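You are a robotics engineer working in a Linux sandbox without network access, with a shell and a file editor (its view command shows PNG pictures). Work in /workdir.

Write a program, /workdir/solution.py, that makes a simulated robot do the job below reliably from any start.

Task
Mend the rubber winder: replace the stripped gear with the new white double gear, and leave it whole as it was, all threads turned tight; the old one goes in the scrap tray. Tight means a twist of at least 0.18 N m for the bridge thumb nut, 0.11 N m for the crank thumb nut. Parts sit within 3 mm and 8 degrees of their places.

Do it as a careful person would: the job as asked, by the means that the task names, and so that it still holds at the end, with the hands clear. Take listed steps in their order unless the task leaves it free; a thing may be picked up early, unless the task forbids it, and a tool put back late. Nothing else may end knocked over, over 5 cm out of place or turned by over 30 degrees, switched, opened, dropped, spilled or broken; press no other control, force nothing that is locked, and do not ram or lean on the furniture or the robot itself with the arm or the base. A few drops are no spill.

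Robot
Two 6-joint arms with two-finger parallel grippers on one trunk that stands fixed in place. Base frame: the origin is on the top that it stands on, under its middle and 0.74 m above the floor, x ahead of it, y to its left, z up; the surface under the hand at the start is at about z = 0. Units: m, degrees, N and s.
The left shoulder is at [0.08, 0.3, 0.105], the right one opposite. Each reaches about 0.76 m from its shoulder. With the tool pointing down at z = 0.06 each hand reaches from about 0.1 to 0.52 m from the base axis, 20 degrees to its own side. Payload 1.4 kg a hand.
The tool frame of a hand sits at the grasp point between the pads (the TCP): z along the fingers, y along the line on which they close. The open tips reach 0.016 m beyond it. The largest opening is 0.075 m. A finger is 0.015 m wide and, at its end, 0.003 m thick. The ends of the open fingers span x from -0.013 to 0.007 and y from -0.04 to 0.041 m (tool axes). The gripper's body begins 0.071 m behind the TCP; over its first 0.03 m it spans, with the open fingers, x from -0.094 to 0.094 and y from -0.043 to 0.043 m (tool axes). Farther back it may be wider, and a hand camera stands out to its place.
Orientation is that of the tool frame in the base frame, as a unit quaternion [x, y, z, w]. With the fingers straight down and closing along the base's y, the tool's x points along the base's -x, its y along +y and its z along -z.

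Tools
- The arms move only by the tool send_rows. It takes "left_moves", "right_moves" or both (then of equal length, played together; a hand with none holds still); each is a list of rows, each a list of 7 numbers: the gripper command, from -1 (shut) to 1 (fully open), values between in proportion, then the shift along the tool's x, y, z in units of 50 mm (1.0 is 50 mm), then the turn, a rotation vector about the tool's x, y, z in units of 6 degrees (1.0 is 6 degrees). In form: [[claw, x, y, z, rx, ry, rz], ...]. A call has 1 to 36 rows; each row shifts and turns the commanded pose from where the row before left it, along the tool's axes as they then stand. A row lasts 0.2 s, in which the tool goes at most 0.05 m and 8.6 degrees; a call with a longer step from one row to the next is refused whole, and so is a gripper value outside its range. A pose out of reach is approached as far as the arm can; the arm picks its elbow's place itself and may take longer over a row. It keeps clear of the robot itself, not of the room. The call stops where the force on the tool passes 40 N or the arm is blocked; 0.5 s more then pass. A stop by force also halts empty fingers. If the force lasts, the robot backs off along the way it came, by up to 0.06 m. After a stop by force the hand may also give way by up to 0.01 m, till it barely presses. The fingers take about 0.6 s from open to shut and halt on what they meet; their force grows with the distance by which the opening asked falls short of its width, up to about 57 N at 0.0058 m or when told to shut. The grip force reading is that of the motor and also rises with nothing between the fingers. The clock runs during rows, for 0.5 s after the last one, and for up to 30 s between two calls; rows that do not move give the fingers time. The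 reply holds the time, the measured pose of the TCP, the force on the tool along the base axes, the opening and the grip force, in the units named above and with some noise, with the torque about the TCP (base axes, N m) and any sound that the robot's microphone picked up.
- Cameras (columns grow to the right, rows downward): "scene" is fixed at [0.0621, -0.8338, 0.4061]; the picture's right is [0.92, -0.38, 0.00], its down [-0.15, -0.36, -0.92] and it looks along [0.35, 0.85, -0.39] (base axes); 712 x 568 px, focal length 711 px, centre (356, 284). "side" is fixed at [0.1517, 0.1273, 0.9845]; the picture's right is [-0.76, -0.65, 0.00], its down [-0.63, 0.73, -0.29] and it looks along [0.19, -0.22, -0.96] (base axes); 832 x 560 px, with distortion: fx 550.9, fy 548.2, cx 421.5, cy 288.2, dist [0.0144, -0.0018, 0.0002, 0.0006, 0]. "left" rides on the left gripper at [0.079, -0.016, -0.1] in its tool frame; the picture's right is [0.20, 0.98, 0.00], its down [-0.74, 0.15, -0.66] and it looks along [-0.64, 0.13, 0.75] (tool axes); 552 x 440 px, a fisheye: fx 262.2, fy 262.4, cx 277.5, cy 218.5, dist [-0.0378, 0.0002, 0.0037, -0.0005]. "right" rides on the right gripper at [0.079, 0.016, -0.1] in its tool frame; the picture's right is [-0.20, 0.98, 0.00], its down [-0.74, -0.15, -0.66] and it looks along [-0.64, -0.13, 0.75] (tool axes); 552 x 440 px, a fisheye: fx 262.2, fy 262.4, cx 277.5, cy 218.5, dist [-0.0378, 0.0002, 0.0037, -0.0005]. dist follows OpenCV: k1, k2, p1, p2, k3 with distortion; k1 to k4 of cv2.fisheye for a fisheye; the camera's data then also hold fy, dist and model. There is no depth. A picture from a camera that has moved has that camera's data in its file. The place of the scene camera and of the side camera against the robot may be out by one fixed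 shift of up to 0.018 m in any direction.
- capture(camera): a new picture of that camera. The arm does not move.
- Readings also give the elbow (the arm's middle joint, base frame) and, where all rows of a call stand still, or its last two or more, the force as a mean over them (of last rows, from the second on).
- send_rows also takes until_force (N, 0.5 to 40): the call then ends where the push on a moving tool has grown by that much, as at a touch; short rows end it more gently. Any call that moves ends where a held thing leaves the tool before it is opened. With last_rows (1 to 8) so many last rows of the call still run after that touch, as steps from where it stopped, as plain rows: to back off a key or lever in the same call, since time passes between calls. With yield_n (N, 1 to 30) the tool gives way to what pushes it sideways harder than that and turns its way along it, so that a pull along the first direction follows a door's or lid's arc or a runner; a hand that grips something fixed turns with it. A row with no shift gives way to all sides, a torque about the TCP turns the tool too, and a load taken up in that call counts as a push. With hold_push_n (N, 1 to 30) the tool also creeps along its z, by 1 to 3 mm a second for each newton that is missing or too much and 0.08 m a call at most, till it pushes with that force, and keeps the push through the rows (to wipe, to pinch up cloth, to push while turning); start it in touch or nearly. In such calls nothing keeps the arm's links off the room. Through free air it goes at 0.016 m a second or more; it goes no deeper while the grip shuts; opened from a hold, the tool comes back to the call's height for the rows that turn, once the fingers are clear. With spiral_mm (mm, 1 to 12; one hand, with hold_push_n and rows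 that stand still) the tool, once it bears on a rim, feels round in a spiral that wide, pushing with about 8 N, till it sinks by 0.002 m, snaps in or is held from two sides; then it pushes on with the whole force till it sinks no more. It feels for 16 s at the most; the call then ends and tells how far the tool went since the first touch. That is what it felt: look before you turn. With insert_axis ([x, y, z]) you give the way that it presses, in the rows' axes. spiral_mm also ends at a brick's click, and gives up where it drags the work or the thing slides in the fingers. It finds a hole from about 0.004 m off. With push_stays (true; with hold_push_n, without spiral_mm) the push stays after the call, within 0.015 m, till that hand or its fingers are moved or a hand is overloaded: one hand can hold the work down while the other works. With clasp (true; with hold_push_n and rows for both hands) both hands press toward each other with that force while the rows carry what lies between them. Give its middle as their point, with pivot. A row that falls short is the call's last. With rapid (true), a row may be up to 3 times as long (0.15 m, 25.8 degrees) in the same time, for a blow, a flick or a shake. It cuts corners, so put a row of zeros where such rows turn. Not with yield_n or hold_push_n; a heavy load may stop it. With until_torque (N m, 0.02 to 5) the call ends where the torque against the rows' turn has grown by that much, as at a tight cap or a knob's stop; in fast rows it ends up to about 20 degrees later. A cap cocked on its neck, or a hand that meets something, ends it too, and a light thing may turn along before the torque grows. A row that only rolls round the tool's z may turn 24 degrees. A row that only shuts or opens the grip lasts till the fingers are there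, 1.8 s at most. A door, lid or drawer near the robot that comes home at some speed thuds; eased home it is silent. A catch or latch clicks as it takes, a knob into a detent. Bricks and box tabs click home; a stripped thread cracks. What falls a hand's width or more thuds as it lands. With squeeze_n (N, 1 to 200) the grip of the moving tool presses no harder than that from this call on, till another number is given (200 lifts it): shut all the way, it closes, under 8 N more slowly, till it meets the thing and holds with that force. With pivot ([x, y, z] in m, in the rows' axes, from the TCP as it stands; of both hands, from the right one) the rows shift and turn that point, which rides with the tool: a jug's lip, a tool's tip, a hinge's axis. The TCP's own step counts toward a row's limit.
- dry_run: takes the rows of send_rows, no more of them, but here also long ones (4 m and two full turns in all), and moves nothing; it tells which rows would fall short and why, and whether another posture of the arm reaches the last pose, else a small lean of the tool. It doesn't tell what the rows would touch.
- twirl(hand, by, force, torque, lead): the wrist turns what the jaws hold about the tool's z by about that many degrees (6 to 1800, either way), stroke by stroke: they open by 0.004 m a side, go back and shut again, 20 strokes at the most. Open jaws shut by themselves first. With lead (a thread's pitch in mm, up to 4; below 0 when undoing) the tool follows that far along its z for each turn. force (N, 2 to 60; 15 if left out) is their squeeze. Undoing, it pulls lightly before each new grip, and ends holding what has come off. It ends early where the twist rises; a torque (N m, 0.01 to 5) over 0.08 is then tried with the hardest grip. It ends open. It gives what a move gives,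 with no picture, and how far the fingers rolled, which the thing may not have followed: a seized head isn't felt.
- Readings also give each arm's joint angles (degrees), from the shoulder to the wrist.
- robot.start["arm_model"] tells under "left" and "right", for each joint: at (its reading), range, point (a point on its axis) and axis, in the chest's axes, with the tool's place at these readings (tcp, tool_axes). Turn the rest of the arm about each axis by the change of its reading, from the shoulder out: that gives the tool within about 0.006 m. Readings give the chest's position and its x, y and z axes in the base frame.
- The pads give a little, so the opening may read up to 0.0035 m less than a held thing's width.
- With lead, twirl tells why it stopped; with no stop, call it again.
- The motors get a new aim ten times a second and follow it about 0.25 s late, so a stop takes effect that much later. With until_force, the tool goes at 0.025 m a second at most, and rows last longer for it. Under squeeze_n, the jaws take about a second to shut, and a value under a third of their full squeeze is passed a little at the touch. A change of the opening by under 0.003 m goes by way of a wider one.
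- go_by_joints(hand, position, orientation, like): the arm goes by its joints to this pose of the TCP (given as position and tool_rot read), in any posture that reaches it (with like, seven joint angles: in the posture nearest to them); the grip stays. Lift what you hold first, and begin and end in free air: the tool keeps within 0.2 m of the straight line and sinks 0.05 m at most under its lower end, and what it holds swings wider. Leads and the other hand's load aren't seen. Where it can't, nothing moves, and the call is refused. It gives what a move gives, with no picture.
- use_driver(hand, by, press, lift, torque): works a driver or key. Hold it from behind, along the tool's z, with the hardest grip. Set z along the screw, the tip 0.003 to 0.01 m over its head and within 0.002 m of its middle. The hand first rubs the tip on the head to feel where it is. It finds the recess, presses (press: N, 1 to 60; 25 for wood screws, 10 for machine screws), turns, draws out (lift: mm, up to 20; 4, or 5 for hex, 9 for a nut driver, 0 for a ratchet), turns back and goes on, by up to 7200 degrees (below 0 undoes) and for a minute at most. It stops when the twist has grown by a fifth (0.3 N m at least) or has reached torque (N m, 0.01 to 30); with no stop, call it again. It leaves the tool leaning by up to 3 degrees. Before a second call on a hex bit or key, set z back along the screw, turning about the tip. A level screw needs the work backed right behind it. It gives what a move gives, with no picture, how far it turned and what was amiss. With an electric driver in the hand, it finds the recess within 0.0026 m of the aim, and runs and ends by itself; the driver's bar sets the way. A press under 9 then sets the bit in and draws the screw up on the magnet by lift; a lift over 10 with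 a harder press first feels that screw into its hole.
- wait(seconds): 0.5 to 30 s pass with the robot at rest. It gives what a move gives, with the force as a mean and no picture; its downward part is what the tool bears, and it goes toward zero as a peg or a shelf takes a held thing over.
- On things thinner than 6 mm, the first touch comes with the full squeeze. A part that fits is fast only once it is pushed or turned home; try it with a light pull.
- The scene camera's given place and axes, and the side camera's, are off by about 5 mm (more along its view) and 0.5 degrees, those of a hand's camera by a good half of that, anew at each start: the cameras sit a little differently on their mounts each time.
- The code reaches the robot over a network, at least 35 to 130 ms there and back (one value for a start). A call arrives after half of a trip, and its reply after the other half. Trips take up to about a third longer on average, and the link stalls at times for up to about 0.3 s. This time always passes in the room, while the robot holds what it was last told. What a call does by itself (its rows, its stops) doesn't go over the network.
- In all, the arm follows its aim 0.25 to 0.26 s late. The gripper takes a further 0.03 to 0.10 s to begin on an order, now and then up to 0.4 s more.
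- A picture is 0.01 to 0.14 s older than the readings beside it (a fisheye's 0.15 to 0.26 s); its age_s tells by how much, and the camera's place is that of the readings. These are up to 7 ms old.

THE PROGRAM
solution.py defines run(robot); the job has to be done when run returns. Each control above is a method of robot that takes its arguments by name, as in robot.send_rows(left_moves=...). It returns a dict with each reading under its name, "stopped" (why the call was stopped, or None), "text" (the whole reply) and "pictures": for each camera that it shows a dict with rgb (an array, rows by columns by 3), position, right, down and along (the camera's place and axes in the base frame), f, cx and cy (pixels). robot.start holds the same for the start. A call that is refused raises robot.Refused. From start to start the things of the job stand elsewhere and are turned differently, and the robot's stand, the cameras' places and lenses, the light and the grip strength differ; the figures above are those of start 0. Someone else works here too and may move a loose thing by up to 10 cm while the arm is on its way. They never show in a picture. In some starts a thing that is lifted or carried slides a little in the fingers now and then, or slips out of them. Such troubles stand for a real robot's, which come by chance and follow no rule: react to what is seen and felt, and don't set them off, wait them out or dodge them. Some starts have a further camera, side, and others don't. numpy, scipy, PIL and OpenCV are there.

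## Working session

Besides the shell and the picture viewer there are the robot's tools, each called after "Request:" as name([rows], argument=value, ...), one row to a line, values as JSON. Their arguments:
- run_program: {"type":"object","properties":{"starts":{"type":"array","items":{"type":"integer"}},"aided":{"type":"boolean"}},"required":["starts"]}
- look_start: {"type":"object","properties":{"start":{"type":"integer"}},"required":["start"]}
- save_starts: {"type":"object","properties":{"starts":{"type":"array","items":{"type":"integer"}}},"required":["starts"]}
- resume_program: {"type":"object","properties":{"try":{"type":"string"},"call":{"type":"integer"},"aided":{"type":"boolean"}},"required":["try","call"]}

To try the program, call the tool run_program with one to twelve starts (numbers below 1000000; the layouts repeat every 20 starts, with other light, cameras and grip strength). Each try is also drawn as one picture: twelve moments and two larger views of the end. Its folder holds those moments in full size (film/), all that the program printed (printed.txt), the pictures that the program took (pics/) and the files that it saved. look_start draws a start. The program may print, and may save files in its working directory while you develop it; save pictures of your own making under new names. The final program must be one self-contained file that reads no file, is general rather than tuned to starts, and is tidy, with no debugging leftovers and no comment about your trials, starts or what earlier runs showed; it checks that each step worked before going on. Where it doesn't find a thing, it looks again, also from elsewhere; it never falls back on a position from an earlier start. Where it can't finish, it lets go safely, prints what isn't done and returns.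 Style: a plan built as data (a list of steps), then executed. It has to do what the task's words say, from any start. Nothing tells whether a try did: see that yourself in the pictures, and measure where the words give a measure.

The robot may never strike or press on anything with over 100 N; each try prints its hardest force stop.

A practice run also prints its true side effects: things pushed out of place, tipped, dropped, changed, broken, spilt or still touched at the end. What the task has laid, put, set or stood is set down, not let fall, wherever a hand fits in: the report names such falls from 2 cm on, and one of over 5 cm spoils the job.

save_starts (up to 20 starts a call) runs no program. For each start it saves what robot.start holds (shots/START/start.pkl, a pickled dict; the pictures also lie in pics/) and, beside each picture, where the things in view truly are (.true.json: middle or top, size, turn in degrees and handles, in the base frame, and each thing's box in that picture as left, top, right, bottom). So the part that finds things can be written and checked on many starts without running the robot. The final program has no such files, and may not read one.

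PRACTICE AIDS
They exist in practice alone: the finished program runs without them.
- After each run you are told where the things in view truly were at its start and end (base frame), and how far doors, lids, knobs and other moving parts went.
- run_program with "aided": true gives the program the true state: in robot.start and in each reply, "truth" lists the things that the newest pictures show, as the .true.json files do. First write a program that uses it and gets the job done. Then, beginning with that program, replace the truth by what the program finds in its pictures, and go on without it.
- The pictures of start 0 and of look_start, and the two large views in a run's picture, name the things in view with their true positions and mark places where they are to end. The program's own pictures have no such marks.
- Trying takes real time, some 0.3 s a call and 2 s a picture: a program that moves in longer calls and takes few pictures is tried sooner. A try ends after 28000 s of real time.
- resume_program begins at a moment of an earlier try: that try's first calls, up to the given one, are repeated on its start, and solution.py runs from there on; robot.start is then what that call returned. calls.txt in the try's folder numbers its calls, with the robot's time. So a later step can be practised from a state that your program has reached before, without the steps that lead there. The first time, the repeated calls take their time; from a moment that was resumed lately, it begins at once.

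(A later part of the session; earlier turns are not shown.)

```bash
cd /workdir; python3 -c "
import json,glob,pickle
for s in range(20):
    T={}
    d=pickle.load(open(f'shots/{s}/start.pkl','rb'))
    print('---',s, d['left_position'],d['right_position'],d['chest position'], list(d['pictures']), d['pictures']['scene']['position'], d['pictures'].get('side',{}).get('position'))
    for f in glob.glob(f'shots/{s}/pics/*.true.json'):
        for t in json.load(open(f))['things']:
            c=t.get('centre',t.get('top'))
            T[(t['name'],tuple(c))]=(t['size'],t['yaw'])
    for k in sorted(T):
        if k[0] in ('white double gear','crank','winder frame','scrap tray','winder board','stripped gear','pinion','drive gear','bridge thumb nut'): print('   ',k,T[k])
"
python3 -c "import numpy,scipy,cv2,PIL;print(numpy.__version__,scipy.__version__,cv2.__version__,PIL.__version__)"; python3 -c "import matplotlib"; python3 -c "import mujoco"; which gcc cc
```

```text
--- 0 [0.3976, 0.2949, 0.1042] [0.3975, -0.2954, 0.1239] [0.0001, -0.0001, 0.1051] ['scene', 'right', 'left', 'side'] [ 0.0621 -0.8338  0.4061] [0.1517 0.1273 0.9845]
    ('bridge thumb nut', (0.355, -0.248, 0.096)) ([0.026, 0.026, 0.014], -90.0)
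    ('bridge thumb nut', (0.355, -0.094, 0.096)) ([0.026, 0.026, 0.014], -90.0)
    ('crank', (0.355, -0.174, 0.115)) ([0.07, 0.02, 0.051], -90.0)
    ('drive gear', (0.355, -0.2, 0.082)) ([0.063, 0.063, 0.058], -90.0)
    ('pinion', (0.355, -0.12, 0.068)) ([0.023, 0.023, 0.03], -90.0)
    ('scrap tray', (0.325, 0.16, 0.013)) ([0.12, 0.09], -90.0)
    ('scrap tray', (0.325, 0.16, 0.022)) ([0.13, 0.1, 0.025], -90.0)
    ('stripped gear', (0.355, -0.16, 0.063)) ([0.063, 0.063, 0.02], -90.0)
    ('white double gear', (0.273, -0.405, 0.019)) ([0.063, 0.063, 0.02], 171.0)
    ('winder board', (0.395, -0.17, 0.014)) ([0.86, 0.36, 0.027], -90.0)
    ('winder frame', (0.355, -0.17, 0.071)) ([0.19, 0.1, 0.123], -90.0)
--- 1 [0.3975, 0.2947, 0.1142] [0.3976, -0.2944, 0.122] [-0.0001, 0.0001, 0.1049] ['scene', 'right', 'left', 'side'] [0.1855 0.7573 0.4047] [0.1499 0.0475 0.9941]
    ('bridge thumb nut', (0.355, -0.148, 0.096)) ([0.026, 0.026, 0.014], -90.0)
    ('bridge thumb nut', (0.355, 0.006, 0.096)) ([0.026, 0.026, 0.014], -90.0)
    ('crank', (0.355, -0.074, 0.115)) ([0.07, 0.02, 0.051], -90.0)
    ('drive gear', (0.355, -0.1, 0.082)) ([0.063, 0.063, 0.058], -90.0)
    ('pinion', (0.355, -0.02, 0.068)) ([0.023, 0.023, 0.03], -90.0)
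    ('scrap tray', (0.325, 0.26, 0.013)) ([0.12, 0.09], -90.0)
    ('scrap tray', (0.325, 0.26, 0.022)) ([0.13, 0.1, 0.025], -90.0)
    ('stripped gear', (0.355, -0.06, 0.063)) ([0.063, 0.063, 0.02], -90.0)
    ('white double gear', (0.328, -0.324, 0.019)) ([0.063, 0.063, 0.02], -54.0)
    ('winder board', (0.395, -0.07, 0.014)) ([0.86, 0.36, 0.027], -90.0)
    ('winder frame', (0.355, -0.07, 0.071)) ([0.19, 0.1, 0.123], -90.0)
--- 2 [0.3972, 0.294, 0.1143] [0.3974, -0.2951, 0.1219] [-0.0001, -0.0002, 0.1049] ['scene', 'right', 'left', 'side'] [-0.0465 -1.1813  0.4011] [0.0419 0.0832 0.9775]
    ('bridge thumb nut', (0.305, -0.248, 0.096)) ([0.026, 0.026, 0.014], -90.0)
    ('bridge thumb nut', (0.305, -0.094, 0.096)) ([0.026, 0.026, 0.014], -90.0)
    ('crank', (0.305, -0.174, 0.115)) ([0.07, 0.02, 0.051], -90.0)
    ('drive gear', (0.305, -0.2, 0.082)) ([0.063, 0.063, 0.058], -90.0)
    ('pinion', (0.305, -0.12, 0.068)) ([0.023, 0.023, 0.03], -90.0)
    ('scrap tray', (0.275, 0.16, 0.013)) ([0.12, 0.09], -90.0)
    ('scrap tray', (0.275, 0.16, 0.022)) ([0.13, 0.1, 0.025], -90.0)
    ('stripped gear', (0.305, -0.16, 0.063)) ([0.063, 0.063, 0.02], -90.0)
    ('white double gear', (0.303, -0.381, 0.019)) ([0.063, 0.063, 0.02], -56.0)
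    ('winder board', (0.345, -0.17, 0.014)) ([0.86, 0.36, 0.027], -90.0)
    ('winder frame', (0.305, -0.17, 0.071)) ([0.19, 0.1, 0.123], -90.0)
--- 3 [0.3971, 0.2942, 0.1143] [0.3984, -0.2944, 0.1217] [-0.0, -0.0001, 0.105] ['scene', 'right', 'left', 'side'] [ 0.0873 -0.8175  0.3525] [0.0941 0.2084 0.9878]
    ('bridge thumb nut', (0.355, -0.248, 0.096)) ([0.026, 0.026, 0.014], -90.0)
    ('bridge thumb nut', (0.355, -0.094, 0.096)) ([0.026, 0.026, 0.014], -90.0)
    ('crank', (0.355, -0.174, 0.115)) ([0.07, 0.02, 0.051], -90.0)
    ('drive gear', (0.355, -0.2, 0.082)) ([0.063, 0.063, 0.058], -90.0)
    ('pinion', (0.355, -0.12, 0.068)) ([0.023, 0.023, 0.03], -90.0)
    ('scrap tray', (0.325, 0.16, 0.013)) ([0.12, 0.09], -90.0)
    ('scrap tray', (0.325, 0.16, 0.022)) ([0.13, 0.1, 0.025], -90.0)
    ('stripped gear', (0.355, -0.16, 0.063)) ([0.063, 0.063, 0.02], -90.0)
    ('white double gear', (0.228, -0.278, 0.019)) ([0.063, 0.063, 0.02], 159.0)
    ('winder board', (0.395, -0.17, 0.014)) ([0.86, 0.36, 0.027], -90.0)
    ('winder frame', (0.355, -0.17, 0.071)) ([0.19, 0.1, 0.123], -90.0)
--- 4 [0.3972, 0.2943, 0.1146] [0.3987, -0.2956, 0.1221] [-0.0003, 0.0001, 0.105] ['scene', 'right', 'left', 'side'] [-0.5718 -1.3173  0.5812] [0.016  0.1665 0.9903]
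    ('bridge thumb nut', (0.305, -0.248, 0.096)) ([0.026, 0.026, 0.014], -90.0)
    ('bridge thumb nut', (0.305, -0.094, 0.096)) ([0.026, 0.026, 0.014], -90.0)
    ('crank', (0.305, -0.174, 0.115)) ([0.07, 0.02, 0.051], -90.0)
    ('drive gear', (0.305, -0.2, 0.082)) ([0.063, 0.063, 0.058], -90.0)
    ('pinion', (0.305, -0.12, 0.068)) ([0.023, 0.023, 0.03], -90.0)
    ('scrap tray', (0.275, 0.16, 0.013)) ([0.12, 0.09], -90.0)
    ('scrap tray', (0.275, 0.16, 0.022)) ([0.13, 0.1, 0.025], -90.0)
    ('stripped gear', (0.305, -0.16, 0.063)) ([0.063, 0.063, 0.02], -90.0)
    ('white double gear', (0.197, -0.257, 0.019)) ([0.063, 0.063, 0.02], 137.0)
    ('winder board', (0.345, -0.17, 0.014)) ([0.86, 0.36, 0.027], -90.0)
    ('winder frame', (0.305, -0.17, 0.071)) ([0.19, 0.1, 0.123], -90.0)
--- 5 [0.3959, 0.295, 0.1184] [0.3989, -0.2952, 0.122] [0.0001, -0.0, 0.1049] ['scene', 'right', 'left', 'side'] [-0.4138 -1.432   0.5365] [ 0.1572 -0.0052  1.0094]
    ('bridge thumb nut', (0.355, -0.248, 0.096)) ([0.026, 0.026, 0.014], -90.0)
    ('bridge thumb nut', (0.355, -0.094, 0.096)) ([0.026, 0.026, 0.014], -90.0)
    ('crank', (0.355, -0.174, 0.115)) ([0.07, 0.02, 0.051], -90.0)
    ('drive gear', (0.355, -0.2, 0.082)) ([0.063, 0.063, 0.058], -90.0)
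    ('pinion', (0.355, -0.12, 0.068)) ([0.023, 0.023, 0.03], -90.0)
    ('scrap tray', (0.325, 0.16, 0.013)) ([0.12, 0.09], -90.0)
    ('scrap tray', (0.325, 0.16, 0.022)) ([0.13, 0.1, 0.025], -90.0)
    ('stripped gear', (0.355, -0.16, 0.063)) ([0.063, 0.063, 0.02], -90.0)
    ('white double gear', (0.249, -0.399, 0.019)) ([0.063, 0.063, 0.02], -125.0)
    ('winder board', (0.395, -0.17, 0.014)) ([0.86, 0.36, 0.027], -90.0)
    ('winder frame', (0.355, -0.17, 0.071)) ([0.19, 0.1, 0.123], -90.0)
--- 6 [0.3976, 0.2944, 0.1137] [0.3981, -0.2953, 0.1216] [0.0002, 0.0, 0.1047] ['scene', 'right', 'left', 'side'] [-0.5121  0.8314  0.3808] [ 0.275  -0.0424  1.0492]
    ('bridge thumb nut', (0.355, -0.248, 0.096)) ([0.026, 0.026, 0.014], -90.0)
    ('bridge thumb nut', (0.355, -0.094, 0.096)) ([0.026, 0.026, 0.014], -90.0)
    ('crank', (0.355, -0.174, 0.115)) ([0.07, 0.02, 0.051], -90.0)
    ('drive gear', (0.355, -0.2, 0.082)) ([0.063, 0.063, 0.058], -90.0)
    ('pinion', (0.355, -0.12, 0.068)) ([0.023, 0.023, 0.03], -90.0)
    ('scrap tray', (0.325, 0.16, 0.013)) ([0.12, 0.09], -90.0)
    ('scrap tray', (0.325, 0.16, 0.022)) ([0.13, 0.1, 0.025], -90.0)
    ('stripped gear', (0.355, -0.16, 0.063)) ([0.063, 0.063, 0.02], -90.0)
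    ('white double gear', (0.232, -0.269, 0.019)) ([0.063, 0.063, 0.02], 118.0)
    ('winder board', (0.395, -0.17, 0.014)) ([0.86, 0.36, 0.027], -90.0)
    ('winder frame', (0.355, -0.17, 0.071)) ([0.19, 0.1, 0.123], -90.0)
--- 7 [0.3971, 0.2934, 0.1146] [0.3984, -0.2941, 0.1217] [0.0001, 0.0, 0.105] ['scene', 'right', 'left', 'side'] [-0.4391  0.827   0.4559] [0.1246 0.0048 1.0059]
    ('bridge thumb nut', (0.355, -0.248, 0.096)) ([0.026, 0.026, 0.014], -90.0)
    ('bridge thumb nut', (0.355, -0.094, 0.096)) ([0.026, 0.026, 0.014], -90.0)
    ('crank', (0.355, -0.174, 0.115)) ([0.07, 0.02, 0.051], -90.0)
    ('drive gear', (0.355, -0.2, 0.082)) ([0.063, 0.063, 0.058], -90.0)
    ('pinion', (0.355, -0.12, 0.068)) ([0.023, 0.023, 0.03], -90.0)
    ('scrap tray', (0.325, 0.16, 0.013)) ([0.12, 0.09], -90.0)
    ('scrap tray', (0.325, 0.16, 0.022)) ([0.13, 0.1, 0.025], -90.0)
    ('stripped gear', (0.355, -0.16, 0.063)) ([0.063, 0.063, 0.02], -90.0)
    ('white double gear', (0.287, -0.331, 0.019)) ([0.063, 0.063, 0.02], 16.0)
    ('winder board', (0.395, -0.17, 0.014)) ([0.86, 0.36, 0.027], -90.0)
    ('winder frame', (0.355, -0.17, 0.071)) ([0.19, 0.1, 0.123], -90.0)
--- 8 [0.3979, 0.2942, 0.1145] [0.3982, -0.295, 0.122] [0.0002, 0.0, 0.1049] ['scene', 'right', 'left', 'side'] [-0.3529 -0.9846  0.4408] [ 0.1827 -0.0089  1.009 ]
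    ('bridge thumb nut', (0.355, -0.248, 0.096)) ([0.026, 0.026, 0.014], -90.0)
    ('bridge thumb nut', (0.355, -0.094, 0.096)) ([0.026, 0.026, 0.014], -90.0)
    ('crank', (0.355, -0.174, 0.115)) ([0.07, 0.02, 0.051], -90.0)
    ('drive gear', (0.355, -0.2, 0.082)) ([0.063, 0.063, 0.058], -90.0)
    ('pinion', (0.355, -0.12, 0.068)) ([0.023, 0.023, 0.03], -90.0)
    ('scrap tray', (0.325, 0.16, 0.013)) ([0.12, 0.09], -90.0)
    ('scrap tray', (0.325, 0.16, 0.022)) ([0.13, 0.1, 0.025], -90.0)
    ('stripped gear', (0.355, -0.16, 0.063)) ([0.063, 0.063, 0.02], -90.0)
    ('white double gear', (0.23, -0.365, 0.019)) ([0.063, 0.063, 0.02], -125.0)
    ('winder board', (0.395, -0.17, 0.014)) ([0.86, 0.36, 0.027], -90.0)
    ('winder frame', (0.355, -0.17, 0.071)) ([0.19, 0.1, 0.123], -90.0)
--- 9 [0.3977, 0.2943, 0.1168] [0.3976, -0.294, 0.1238] [-0.0, 0.0001, 0.1052] ['scene', 'right', 'left', 'side'] [-0.5219 -1.3736  0.5591] [0.417  0.1251 1.3832]
    ('bridge thumb nut', (0.355, -0.298, 0.096)) ([0.026, 0.026, 0.014], -90.0)
    ('bridge thumb nut', (0.355, -0.144, 0.096)) ([0.026, 0.026, 0.014], -90.0)
    ('crank', (0.355, -0.224, 0.115)) ([0.07, 0.02, 0.051], -90.0)
    ('drive gear', (0.355, -0.25, 0.082)) ([0.063, 0.063, 0.058], -90.0)
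    ('pinion', (0.355, -0.17, 0.068)) ([0.023, 0.023, 0.03], -90.0)
    ('scrap tray', (0.325, 0.11, 0.013)) ([0.12, 0.09], -90.0)
    ('scrap tray', (0.325, 0.11, 0.022)) ([0.13, 0.1, 0.025], -90.0)
    ('stripped gear', (0.355, -0.21, 0.063)) ([0.063, 0.063, 0.02], -90.0)
    ('white double gear', (0.326, -0.377, 0.019)) ([0.063, 0.063, 0.02], 69.0)
    ('winder board', (0.395, -0.22, 0.014)) ([0.86, 0.36, 0.027], -90.0)
    ('winder frame', (0.355, -0.22, 0.071)) ([0.19, 0.1, 0.123], -90.0)
--- 10 [0.3973, 0.2948, 0.1144] [0.3982, -0.2948, 0.1222] [0.0001, -0.0002, 0.1051] ['scene', 'right', 'left', 'side'] [ 0.0911 -0.7952  0.5085] [-0.0118  0.347   0.8602]
    ('bridge thumb nut', (0.305, -0.248, 0.096)) ([0.026, 0.026, 0.014], -90.0)
    ('bridge thumb nut', (0.305, -0.094, 0.096)) ([0.026, 0.026, 0.014], -90.0)
    ('crank', (0.305, -0.174, 0.115)) ([0.07, 0.02, 0.051], -90.0)
    ('drive gear', (0.305, -0.2, 0.082)) ([0.063, 0.063, 0.058], -90.0)
    ('pinion', (0.305, -0.12, 0.068)) ([0.023, 0.023, 0.03], -90.0)
    ('scrap tray', (0.275, 0.16, 0.013)) ([0.12, 0.09], -90.0)
    ('scrap tray', (0.275, 0.16, 0.022)) ([0.13, 0.1, 0.025], -90.0)
    ('stripped gear', (0.305, -0.16, 0.063)) ([0.063, 0.063, 0.02], -90.0)
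    ('white double gear', (0.318, -0.362, 0.019)) ([0.063, 0.063, 0.02], 99.0)
    ('winder board', (0.345, -0.17, 0.014)) ([0.86, 0.36, 0.027], -90.0)
    ('winder frame', (0.305, -0.17, 0.071)) ([0.19, 0.1, 0.123], -90.0)
--- 11 [0.3971, 0.2943, 0.1094] [0.3984, -0.2945, 0.1248] [-0.0001, -0.0, 0.105] ['scene', 'right', 'left', 'side'] [-0.1975 -0.783   0.3751] [-0.0042  0.1982  1.3275]
    ('bridge thumb nut', (0.355, -0.298, 0.096)) ([0.026, 0.026, 0.014], -90.0)
    ('bridge thumb nut', (0.355, -0.144, 0.096)) ([0.026, 0.026, 0.014], -90.0)
    ('crank', (0.355, -0.224, 0.115)) ([0.07, 0.02, 0.051], -90.0)
    ('drive gear', (0.355, -0.25, 0.082)) ([0.063, 0.063, 0.058], -90.0)
    ('pinion', (0.355, -0.17, 0.068)) ([0.023, 0.023, 0.03], -90.0)
    ('scrap tray', (0.325, 0.11, 0.013)) ([0.12, 0.09], -90.0)
    ('scrap tray', (0.325, 0.11, 0.022)) ([0.13, 0.1, 0.025], -90.0)
    ('stripped gear', (0.355, -0.21, 0.063)) ([0.063, 0.063, 0.02], -90.0)
    ('white double gear', (0.324, -0.479, 0.019)) ([0.063, 0.063, 0.02], -117.0)
    ('winder board', (0.395, -0.22, 0.014)) ([0.86, 0.36, 0.027], -90.0)
    ('winder frame', (0.355, -0.22, 0.071)) ([0.19, 0.1, 0.123], -90.0)
--- 12 [0.3958, 0.2946, 0.1182] [0.3978, -0.2949, 0.1215] [0.0, 0.0001, 0.105] ['scene', 'right', 'left', 'side'] [ 0.0726 -0.8202  0.3689] [0.1552 0.0468 0.9981]
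    ('bridge thumb nut', (0.355, -0.248, 0.096)) ([0.026, 0.026, 0.014], -90.0)
    ('bridge thumb nut', (0.355, -0.094, 0.096)) ([0.026, 0.026, 0.014], -90.0)
    ('crank', (0.355, -0.174, 0.115)) ([0.07, 0.02, 0.051], -90.0)
    ('drive gear', (0.355, -0.2, 0.082)) ([0.063, 0.063, 0.058], -90.0)
    ('pinion', (0.355, -0.12, 0.068)) ([0.023, 0.023, 0.03], -90.0)
    ('scrap tray', (0.325, 0.16, 0.013)) ([0.12, 0.09], -90.0)
    ('scrap tray', (0.325, 0.16, 0.022)) ([0.13, 0.1, 0.025], -90.0)
    ('stripped gear', (0.355, -0.16, 0.063)) ([0.063, 0.063, 0.02], -90.0)
    ('white double gear', (0.237, -0.364, 0.019)) ([0.063, 0.063, 0.02], 10.0)
    ('winder board', (0.395, -0.17, 0.014)) ([0.86, 0.36, 0.027], -90.0)
    ('winder frame', (0.355, -0.17, 0.071)) ([0.19, 0.1, 0.123], -90.0)
--- 13 [0.3978, 0.294, 0.1144] [0.3981, -0.2953, 0.122] [-0.0001, -0.0, 0.1051] ['scene', 'right', 'left', 'side'] [-0.3    -1.0044  0.3879] [0.1603 0.0308 0.9986]
    ('bridge thumb nut', (0.355, -0.248, 0.096)) ([0.026, 0.026, 0.014], -90.0)
    ('bridge thumb nut', (0.355, -0.094, 0.096)) ([0.026, 0.026, 0.014], -90.0)
    ('crank', (0.355, -0.174, 0.115)) ([0.07, 0.02, 0.051], -90.0)
    ('drive gear', (0.355, -0.2, 0.082)) ([0.063, 0.063, 0.058], -90.0)
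    ('pinion', (0.355, -0.12, 0.068)) ([0.023, 0.023, 0.03], -90.0)
    ('scrap tray', (0.325, 0.16, 0.013)) ([0.12, 0.09], -90.0)
    ('scrap tray', (0.325, 0.16, 0.022)) ([0.13, 0.1, 0.025], -90.0)
    ('stripped gear', (0.355, -0.16, 0.063)) ([0.063, 0.063, 0.02], -90.0)
    ('white double gear', (0.226, -0.324, 0.019)) ([0.063, 0.063, 0.02], 76.0)
    ('winder board', (0.395, -0.17, 0.014)) ([0.86, 0.36, 0.027], -90.0)
    ('winder frame', (0.355, -0.17, 0.071)) ([0.19, 0.1, 0.123], -90.0)
--- 14 [0.398, 0.2948, 0.1147] [0.3981, -0.2954, 0.122] [-0.0, -0.0002, 0.1049] ['scene', 'right', 'left', 'side'] [-0.1124 -0.7063  0.4427] [0.0687 0.0982 0.9721]
    ('bridge thumb nut', (0.355, -0.248, 0.096)) ([0.026, 0.026, 0.014], -90.0)
    ('bridge thumb nut', (0.355, -0.094, 0.096)) ([0.026, 0.026, 0.014], -90.0)
    ('crank', (0.355, -0.174, 0.115)) ([0.07, 0.02, 0.051], -90.0)
    ('drive gear', (0.355, -0.2, 0.082)) ([0.063, 0.063, 0.058], -90.0)
    ('pinion', (0.355, -0.12, 0.068)) ([0.023, 0.023, 0.03], -90.0)
    ('scrap tray', (0.325, 0.16, 0.013)) ([0.12, 0.09], -90.0)
    ('scrap tray', (0.325, 0.16, 0.022)) ([0.13, 0.1, 0.025], -90.0)
    ('stripped gear', (0.355, -0.16, 0.063)) ([0.063, 0.063, 0.02], -90.0)
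    ('white double gear', (0.263, -0.35, 0.019)) ([0.063, 0.063, 0.02], 12.0)
    ('winder board', (0.395, -0.17, 0.014)) ([0.86, 0.36, 0.027], -90.0)
    ('winder frame', (0.355, -0.17, 0.071)) ([0.19, 0.1, 0.123], -90.0)
--- 15 [0.3977, 0.2945, 0.1143] [0.3984, -0.2947, 0.1219] [0.0, -0.0001, 0.105] ['scene', 'right', 'left', 'side'] [ 0.0039 -0.7646  0.3784] [-0.0476  0.0536  1.313 ]
    ('bridge thumb nut', (0.305, -0.148, 0.096)) ([0.026, 0.026, 0.014], -90.0)
    ('bridge thumb nut', (0.305, 0.006, 0.096)) ([0.026, 0.026, 0.014], -90.0)
    ('crank', (0.305, -0.074, 0.115)) ([0.07, 0.02, 0.051], -90.0)
    ('drive gear', (0.305, -0.1, 0.082)) ([0.063, 0.063, 0.058], -90.0)
    ('pinion', (0.305, -0.02, 0.068)) ([0.023, 0.023, 0.03], -90.0)
    ('scrap tray', (0.275, 0.26, 0.013)) ([0.12, 0.09], -90.0)
    ('scrap tray', (0.275, 0.26, 0.022)) ([0.13, 0.1, 0.025], -90.0)
    ('stripped gear', (0.305, -0.06, 0.063)) ([0.063, 0.063, 0.02], -90.0)
    ('white double gear', (0.307, -0.319, 0.019)) ([0.063, 0.063, 0.02], -168.0)
    ('winder board', (0.345, -0.07, 0.014)) ([0.86, 0.36, 0.027], -90.0)
    ('winder frame', (0.305, -0.07, 0.071)) ([0.19, 0.1, 0.123], -90.0)
--- 16 [0.3973, 0.2944, 0.1141] [0.3982, -0.2946, 0.1217] [0.0001, 0.0, 0.1049] ['scene', 'right', 'left', 'side'] [ 0.0616 -0.7984  0.4528] [0.0875 0.1256 0.9593]
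    ('bridge thumb nut', (0.355, -0.248, 0.096)) ([0.026, 0.026, 0.014], -90.0)
    ('bridge thumb nut', (0.355, -0.094, 0.096)) ([0.026, 0.026, 0.014], -90.0)
    ('crank', (0.355, -0.174, 0.115)) ([0.07, 0.02, 0.051], -90.0)
    ('drive gear', (0.355, -0.2, 0.082)) ([0.063, 0.063, 0.058], -90.0)
    ('pinion', (0.355, -0.12, 0.068)) ([0.023, 0.023, 0.03], -90.0)
    ('scrap tray', (0.325, 0.16, 0.013)) ([0.12, 0.09], -90.0)
    ('scrap tray', (0.325, 0.16, 0.022)) ([0.13, 0.1, 0.025], -90.0)
    ('stripped gear', (0.355, -0.16, 0.063)) ([0.063, 0.063, 0.02], -90.0)
    ('white double gear', (0.27, -0.384, 0.019)) ([0.063, 0.063, 0.02], 99.0)
    ('winder board', (0.395, -0.17, 0.014)) ([0.86, 0.36, 0.027], -90.0)
    ('winder frame', (0.355, -0.17, 0.071)) ([0.19, 0.1, 0.123], -90.0)
--- 17 [0.3976, 0.2943, 0.1141] [0.3988, -0.2951, 0.1216] [-0.0001, -0.0001, 0.105] ['scene', 'right', 'left', 'side'] [-0.0205 -1.2374  0.4146] [0.5629 0.2019 1.3297]
    ('bridge thumb nut', (0.305, -0.248, 0.096)) ([0.026, 0.026, 0.014], -90.0)
    ('bridge thumb nut', (0.305, -0.094, 0.096)) ([0.026, 0.026, 0.014], -90.0)
    ('crank', (0.305, -0.174, 0.115)) ([0.07, 0.02, 0.051], -90.0)
    ('drive gear', (0.305, -0.2, 0.082)) ([0.063, 0.063, 0.058], -90.0)
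    ('pinion', (0.305, -0.12, 0.068)) ([0.023, 0.023, 0.03], -90.0)
    ('scrap tray', (0.275, 0.16, 0.013)) ([0.12, 0.09], -90.0)
    ('scrap tray', (0.275, 0.16, 0.022)) ([0.13, 0.1, 0.025], -90.0)
    ('stripped gear', (0.305, -0.16, 0.063)) ([0.063, 0.063, 0.02], -90.0)
    ('white double gear', (0.319, -0.442, 0.019)) ([0.063, 0.063, 0.02], 95.0)
    ('winder board', (0.345, -0.17, 0.014)) ([0.86, 0.36, 0.027], -90.0)
    ('winder frame', (0.305, -0.17, 0.071)) ([0.19, 0.1, 0.123], -90.0)
--- 18 [0.3978, 0.2942, 0.1147] [0.3979, -0.295, 0.122] [-0.0001, -0.0001, 0.105] ['scene', 'right', 'left', 'side'] [-0.3716 -1.4299  0.4691] [ 0.1738 -0.0175  1.0376]
    ('bridge thumb nut', (0.355, -0.248, 0.096)) ([0.026, 0.026, 0.014], -90.0)
    ('bridge thumb nut', (0.355, -0.094, 0.096)) ([0.026, 0.026, 0.014], -90.0)
    ('crank', (0.355, -0.174, 0.115)) ([0.07, 0.02, 0.051], -90.0)
    ('drive gear', (0.355, -0.2, 0.082)) ([0.063, 0.063, 0.058], -90.0)
    ('pinion', (0.355, -0.12, 0.068)) ([0.023, 0.023, 0.03], -90.0)
    ('scrap tray', (0.325, 0.16, 0.013)) ([0.12, 0.09], -90.0)
    ('scrap tray', (0.325, 0.16, 0.022)) ([0.13, 0.1, 0.025], -90.0)
    ('stripped gear', (0.355, -0.16, 0.063)) ([0.063, 0.063, 0.02], -90.0)
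    ('white double gear', (0.242, -0.216, 0.019)) ([0.063, 0.063, 0.02], -95.0)
    ('winder board', (0.395, -0.17, 0.014)) ([0.86, 0.36, 0.027], -90.0)
    ('winder frame', (0.355, -0.17, 0.071)) ([0.19, 0.1, 0.123], -90.0)
--- 19 [0.397, 0.294, 0.1149] [0.3982, -0.2944, 0.1223] [0.0002, 0.0001, 0.1049] ['scene', 'right', 'left', 'side'] [ 0.1316 -0.6984  0.5176] [0.17   0.0097 0.9857]
    ('bridge thumb nut', (0.355, -0.148, 0.096)) ([0.026, 0.026, 0.014], -90.0)
    ('bridge thumb nut', (0.355, 0.006, 0.096)) ([0.026, 0.026, 0.014], -90.0)
    ('crank', (0.355, -0.074, 0.115)) ([0.07, 0.02, 0.051], -90.0)
    ('drive gear', (0.355, -0.1, 0.082)) ([0.063, 0.063, 0.058], -90.0)
    ('pinion', (0.355, -0.02, 0.068)) ([0.023, 0.023, 0.03], -90.0)
    ('scrap tray', (0.325, 0.26, 0.013)) ([0.12, 0.09], -90.0)
    ('scrap tray', (0.325, 0.26, 0.022)) ([0.13, 0.1, 0.025], -90.0)
    ('stripped gear', (0.355, -0.06, 0.063)) ([0.063, 0.063, 0.02], -90.0)
    ('white double gear', (0.28, -0.248, 0.019)) ([0.063, 0.063, 0.02], -109.0)
    ('winder board', (0.395, -0.07, 0.014)) ([0.86, 0.36, 0.027], -90.0)
    ('winder frame', (0.355, -0.07, 0.071)) ([0.19, 0.1, 0.123], -90.0)
2.3.5 1.16.1 4.12.0 12.3.0Traceback (most recent call last):
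  File "<string>", line 1, in <module>
    import matplotlib
ModuleNotFoundError: No module named 'matplotlib'
which: no gcc in (/usr/local/sbin:/usr/local/bin:/usr/sbin:/usr/bin:/sbin:/bin)
which: no cc in (/usr/local/sbin:/usr/local/bin:/usr/sbin:/usr/bin:/sbin:/bin)
```

```bash
cd /workdir; python3 -c "
from PIL import Image
for cam in ['scene','side','right','left']:
    ims=[Image.open(f'shots/{s}/pics/000_{cam}.png') for s in range(20)]
    W=Image.new('RGB',(5*400,4*320))
    for i,im in enumerate(ims): W.paste(im.resize((400,320)),((i%5)*400,(i//5)*320))
    W.save(f'pics/m_{cam}.png')
"
```

```text
(no output)
```

View /workdir/pics/m_scene.png

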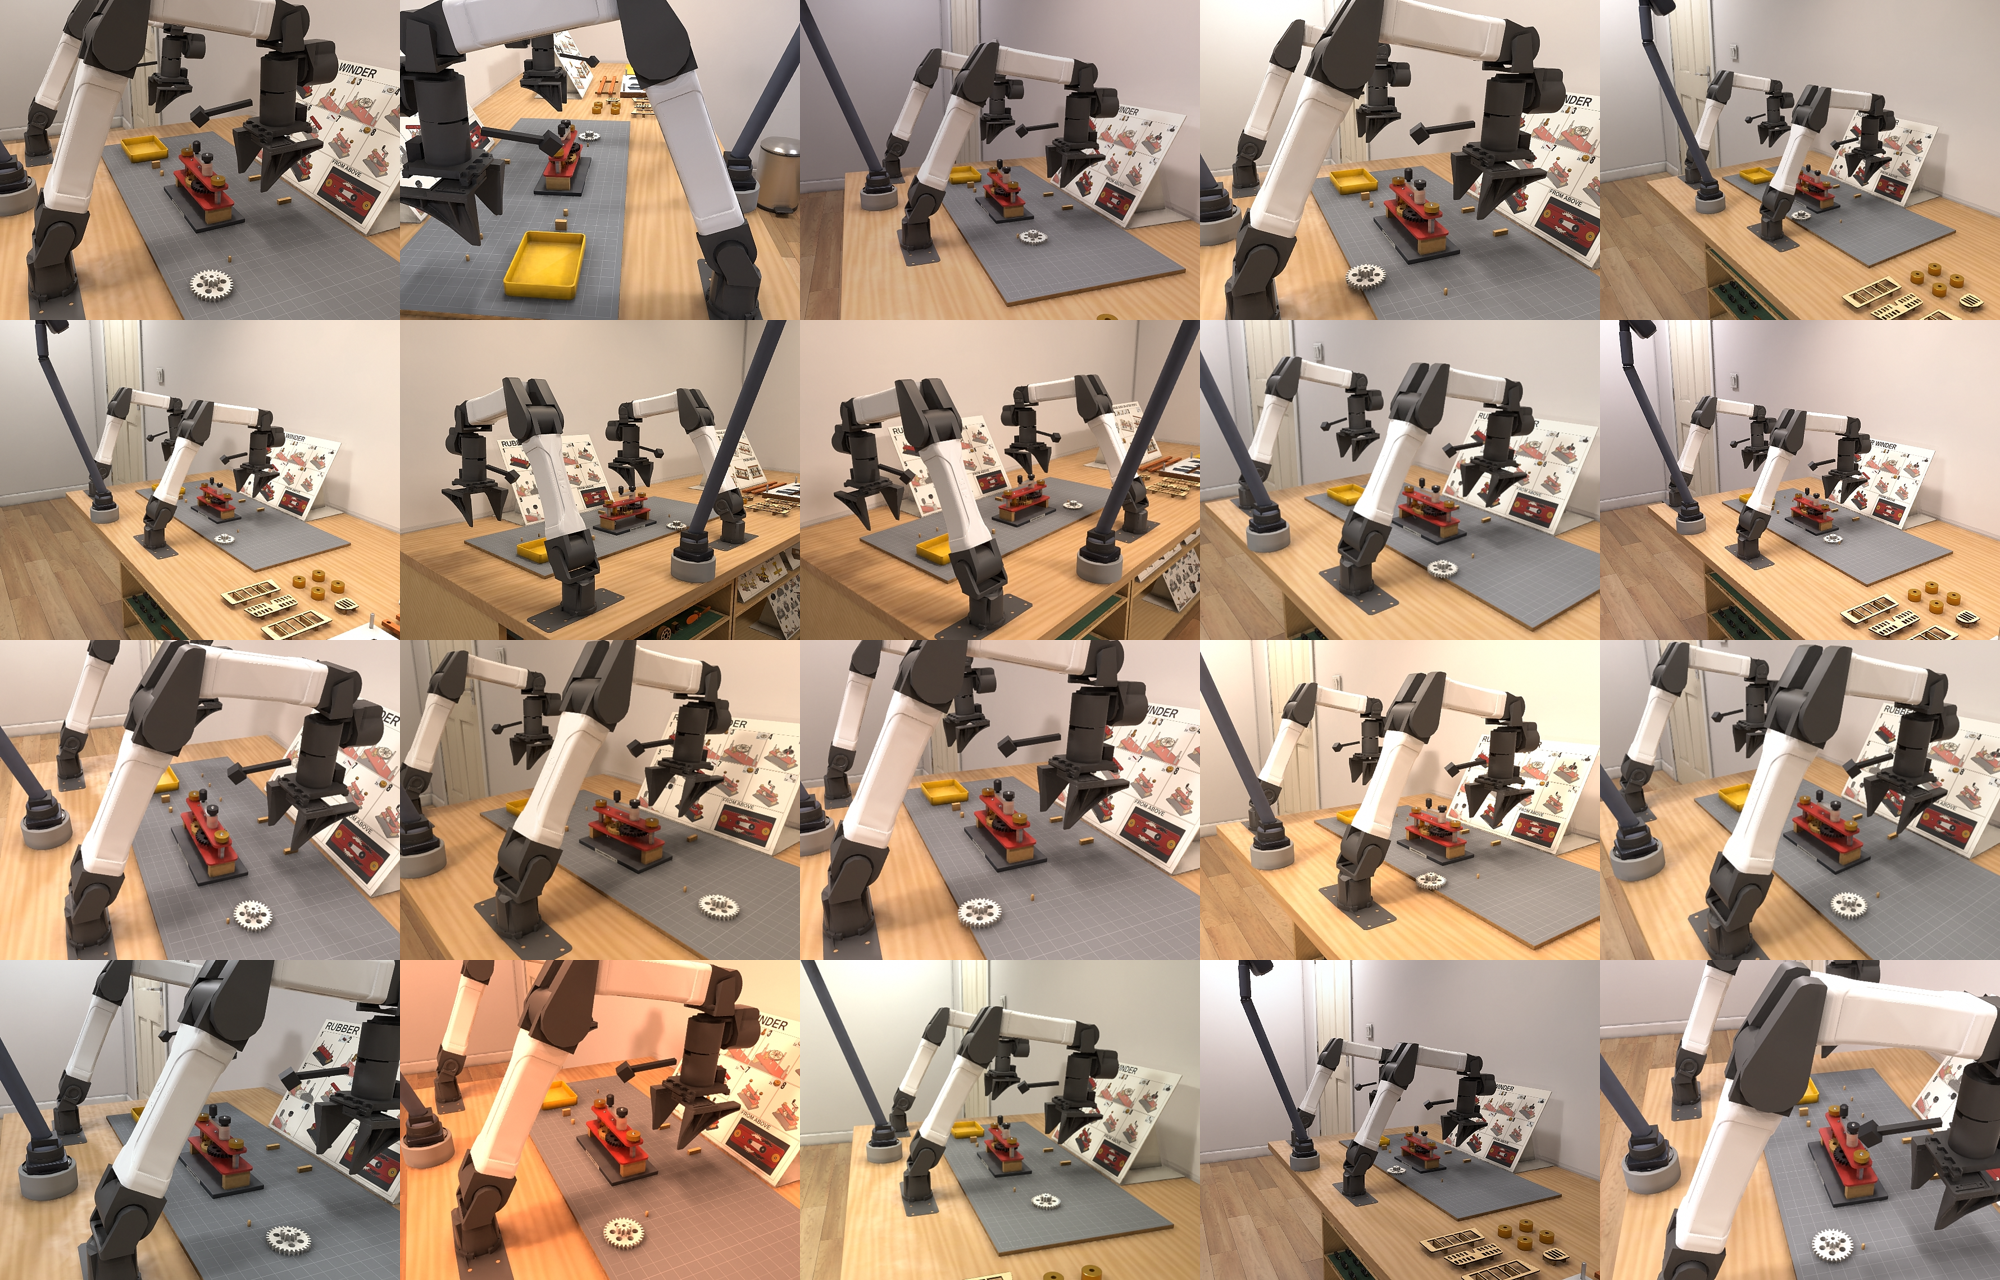

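View /workdir/pics/m_right.png

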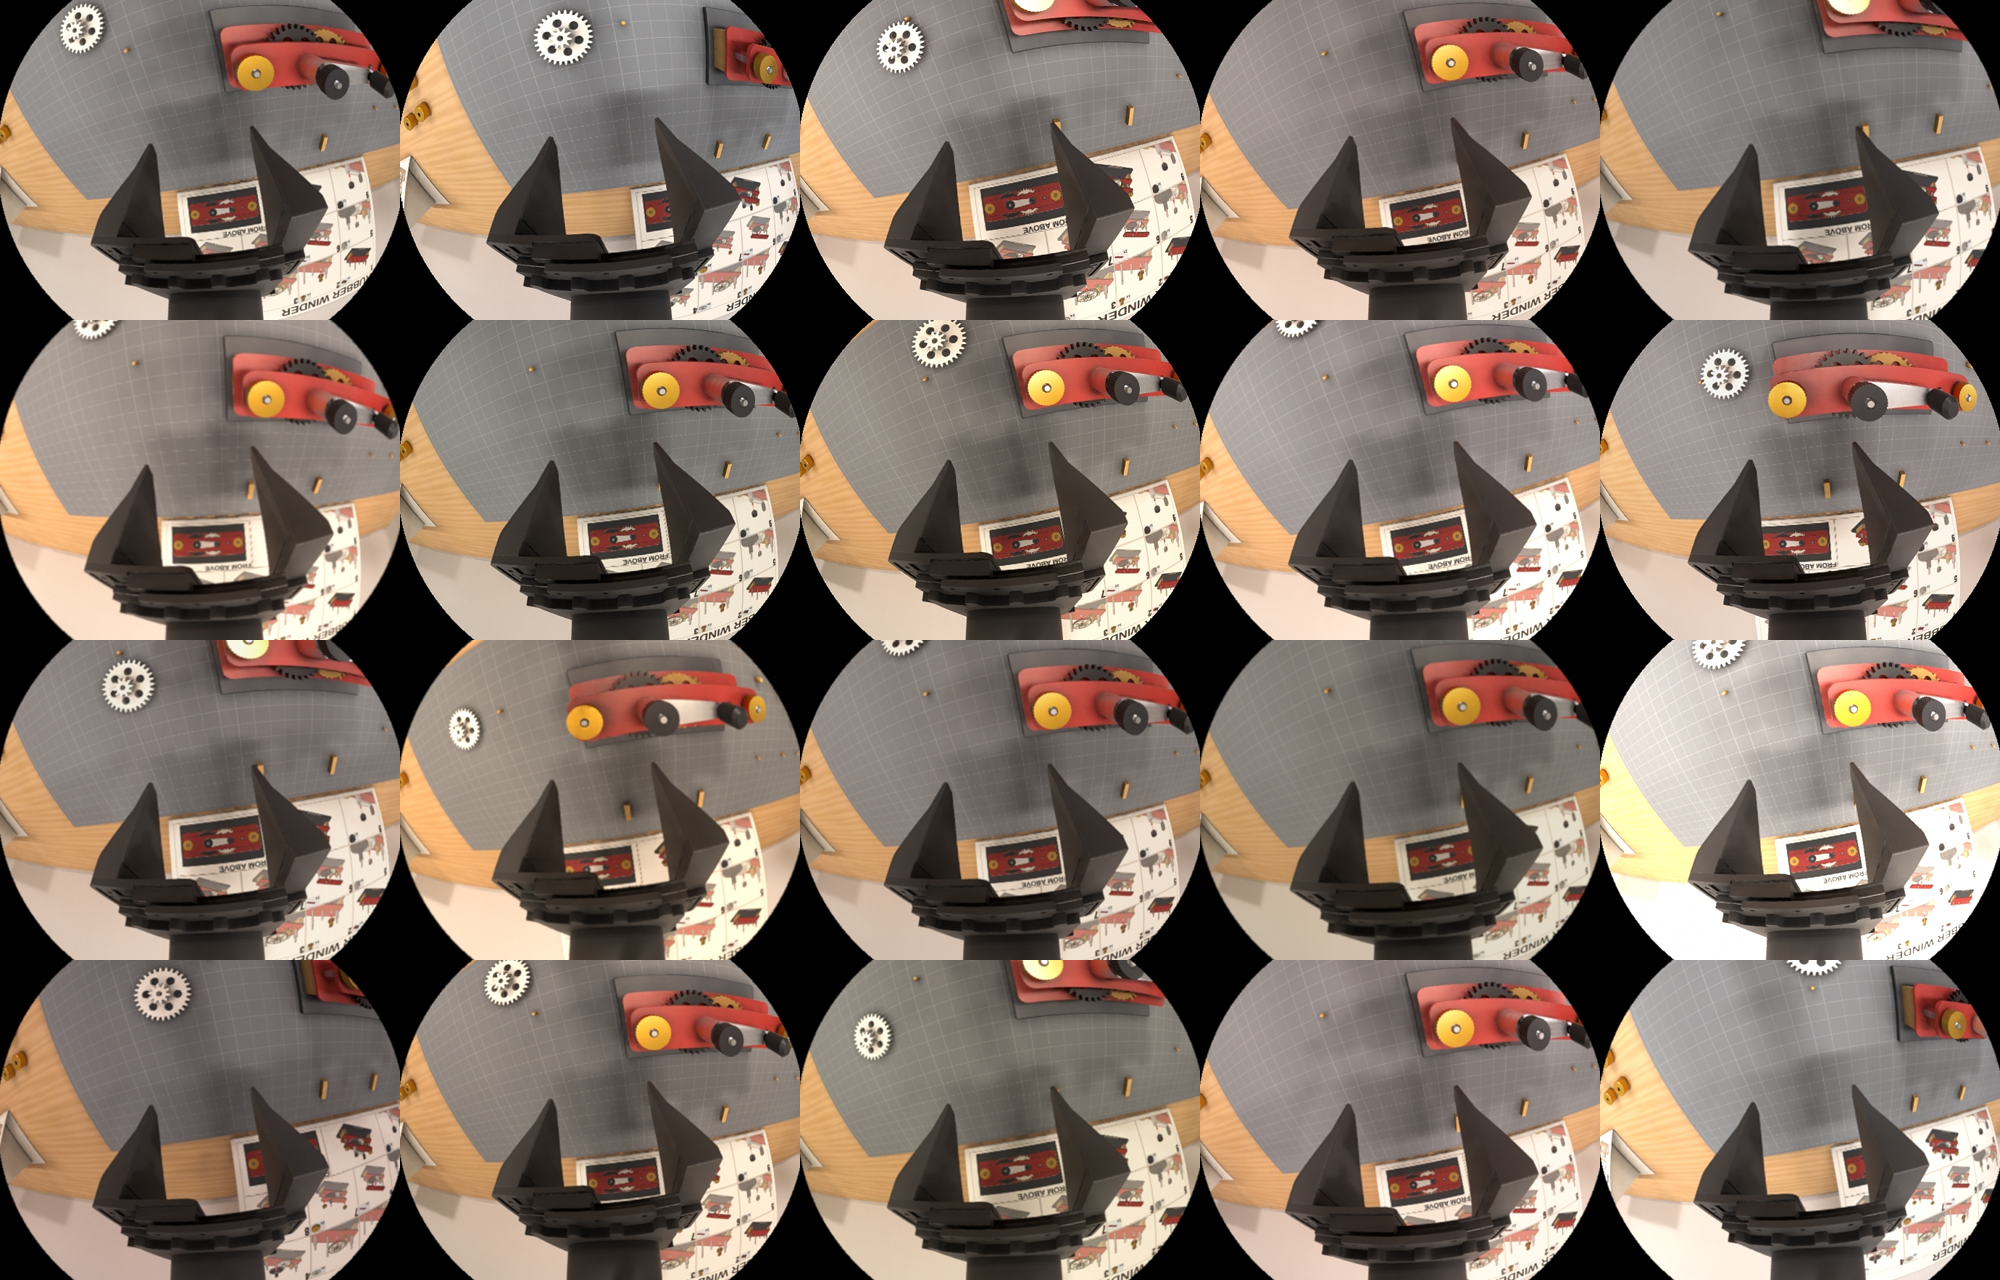

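View /workdir/pics/m_side.png

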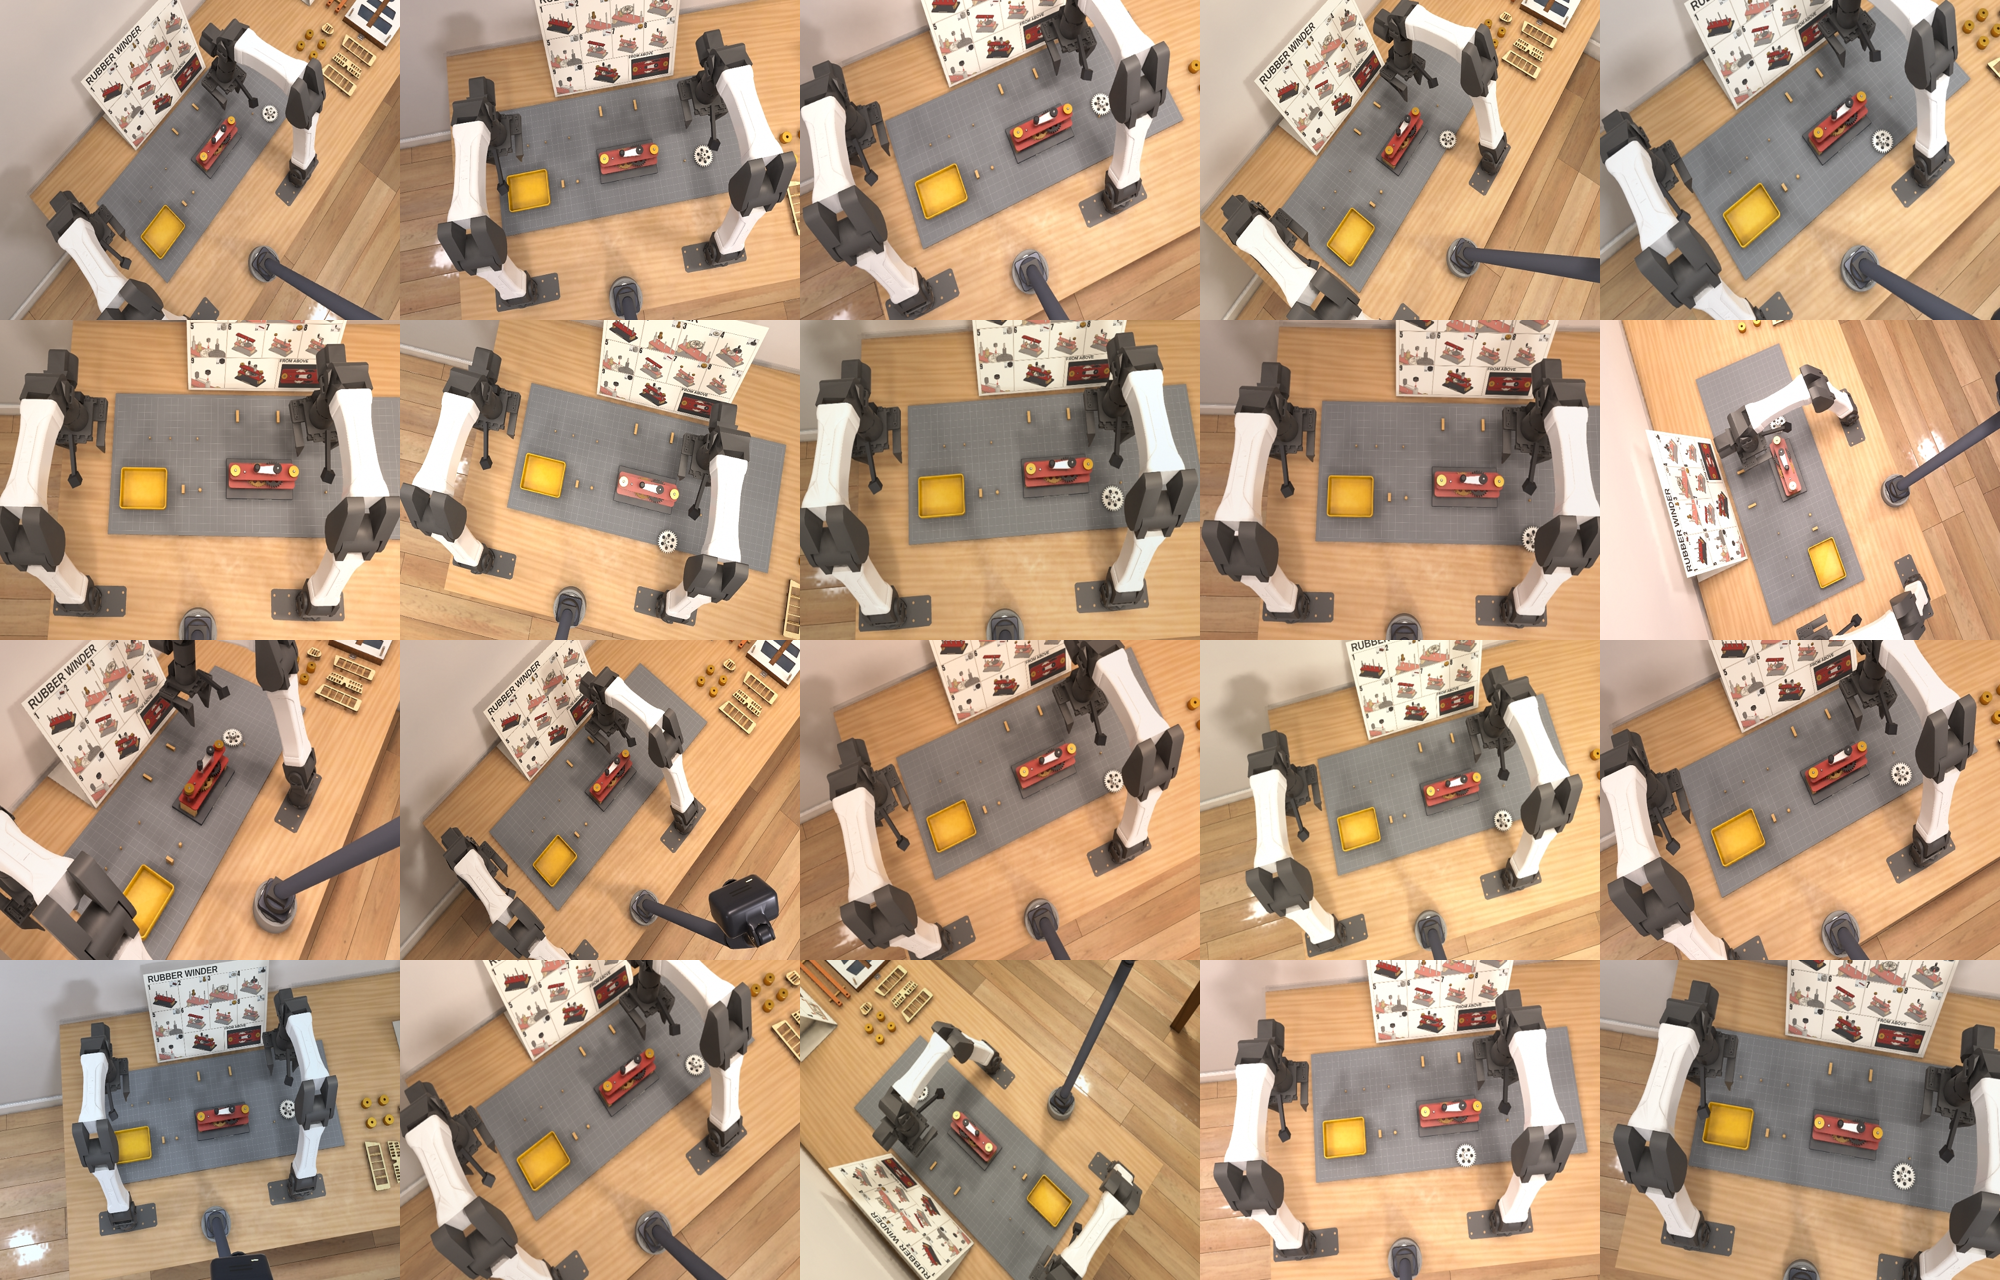

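```bash
cd /workdir; python3 -c "
from PIL import Image
def crop(s,cam,box,k):
    im=Image.open(f'shots/{s}/pics/000_{cam}.png').crop(box)
    return im.resize((im.width*k,im.height*k),Image.LANCZOS)
a=crop(3,'scene',(270,230,470,440),4); b=crop(11,'scene',(290,250,500,440),4)
W=Image.new('RGB',(a.width+b.width,a.height)); W.paste(a,(0,0)); W.paste(b,(a.width,0)); W.save('pics/c1.png')
crop(0,'side',(150,0,450,280),4).save('pics/c2.png')
"
```

```text
(no output)
```

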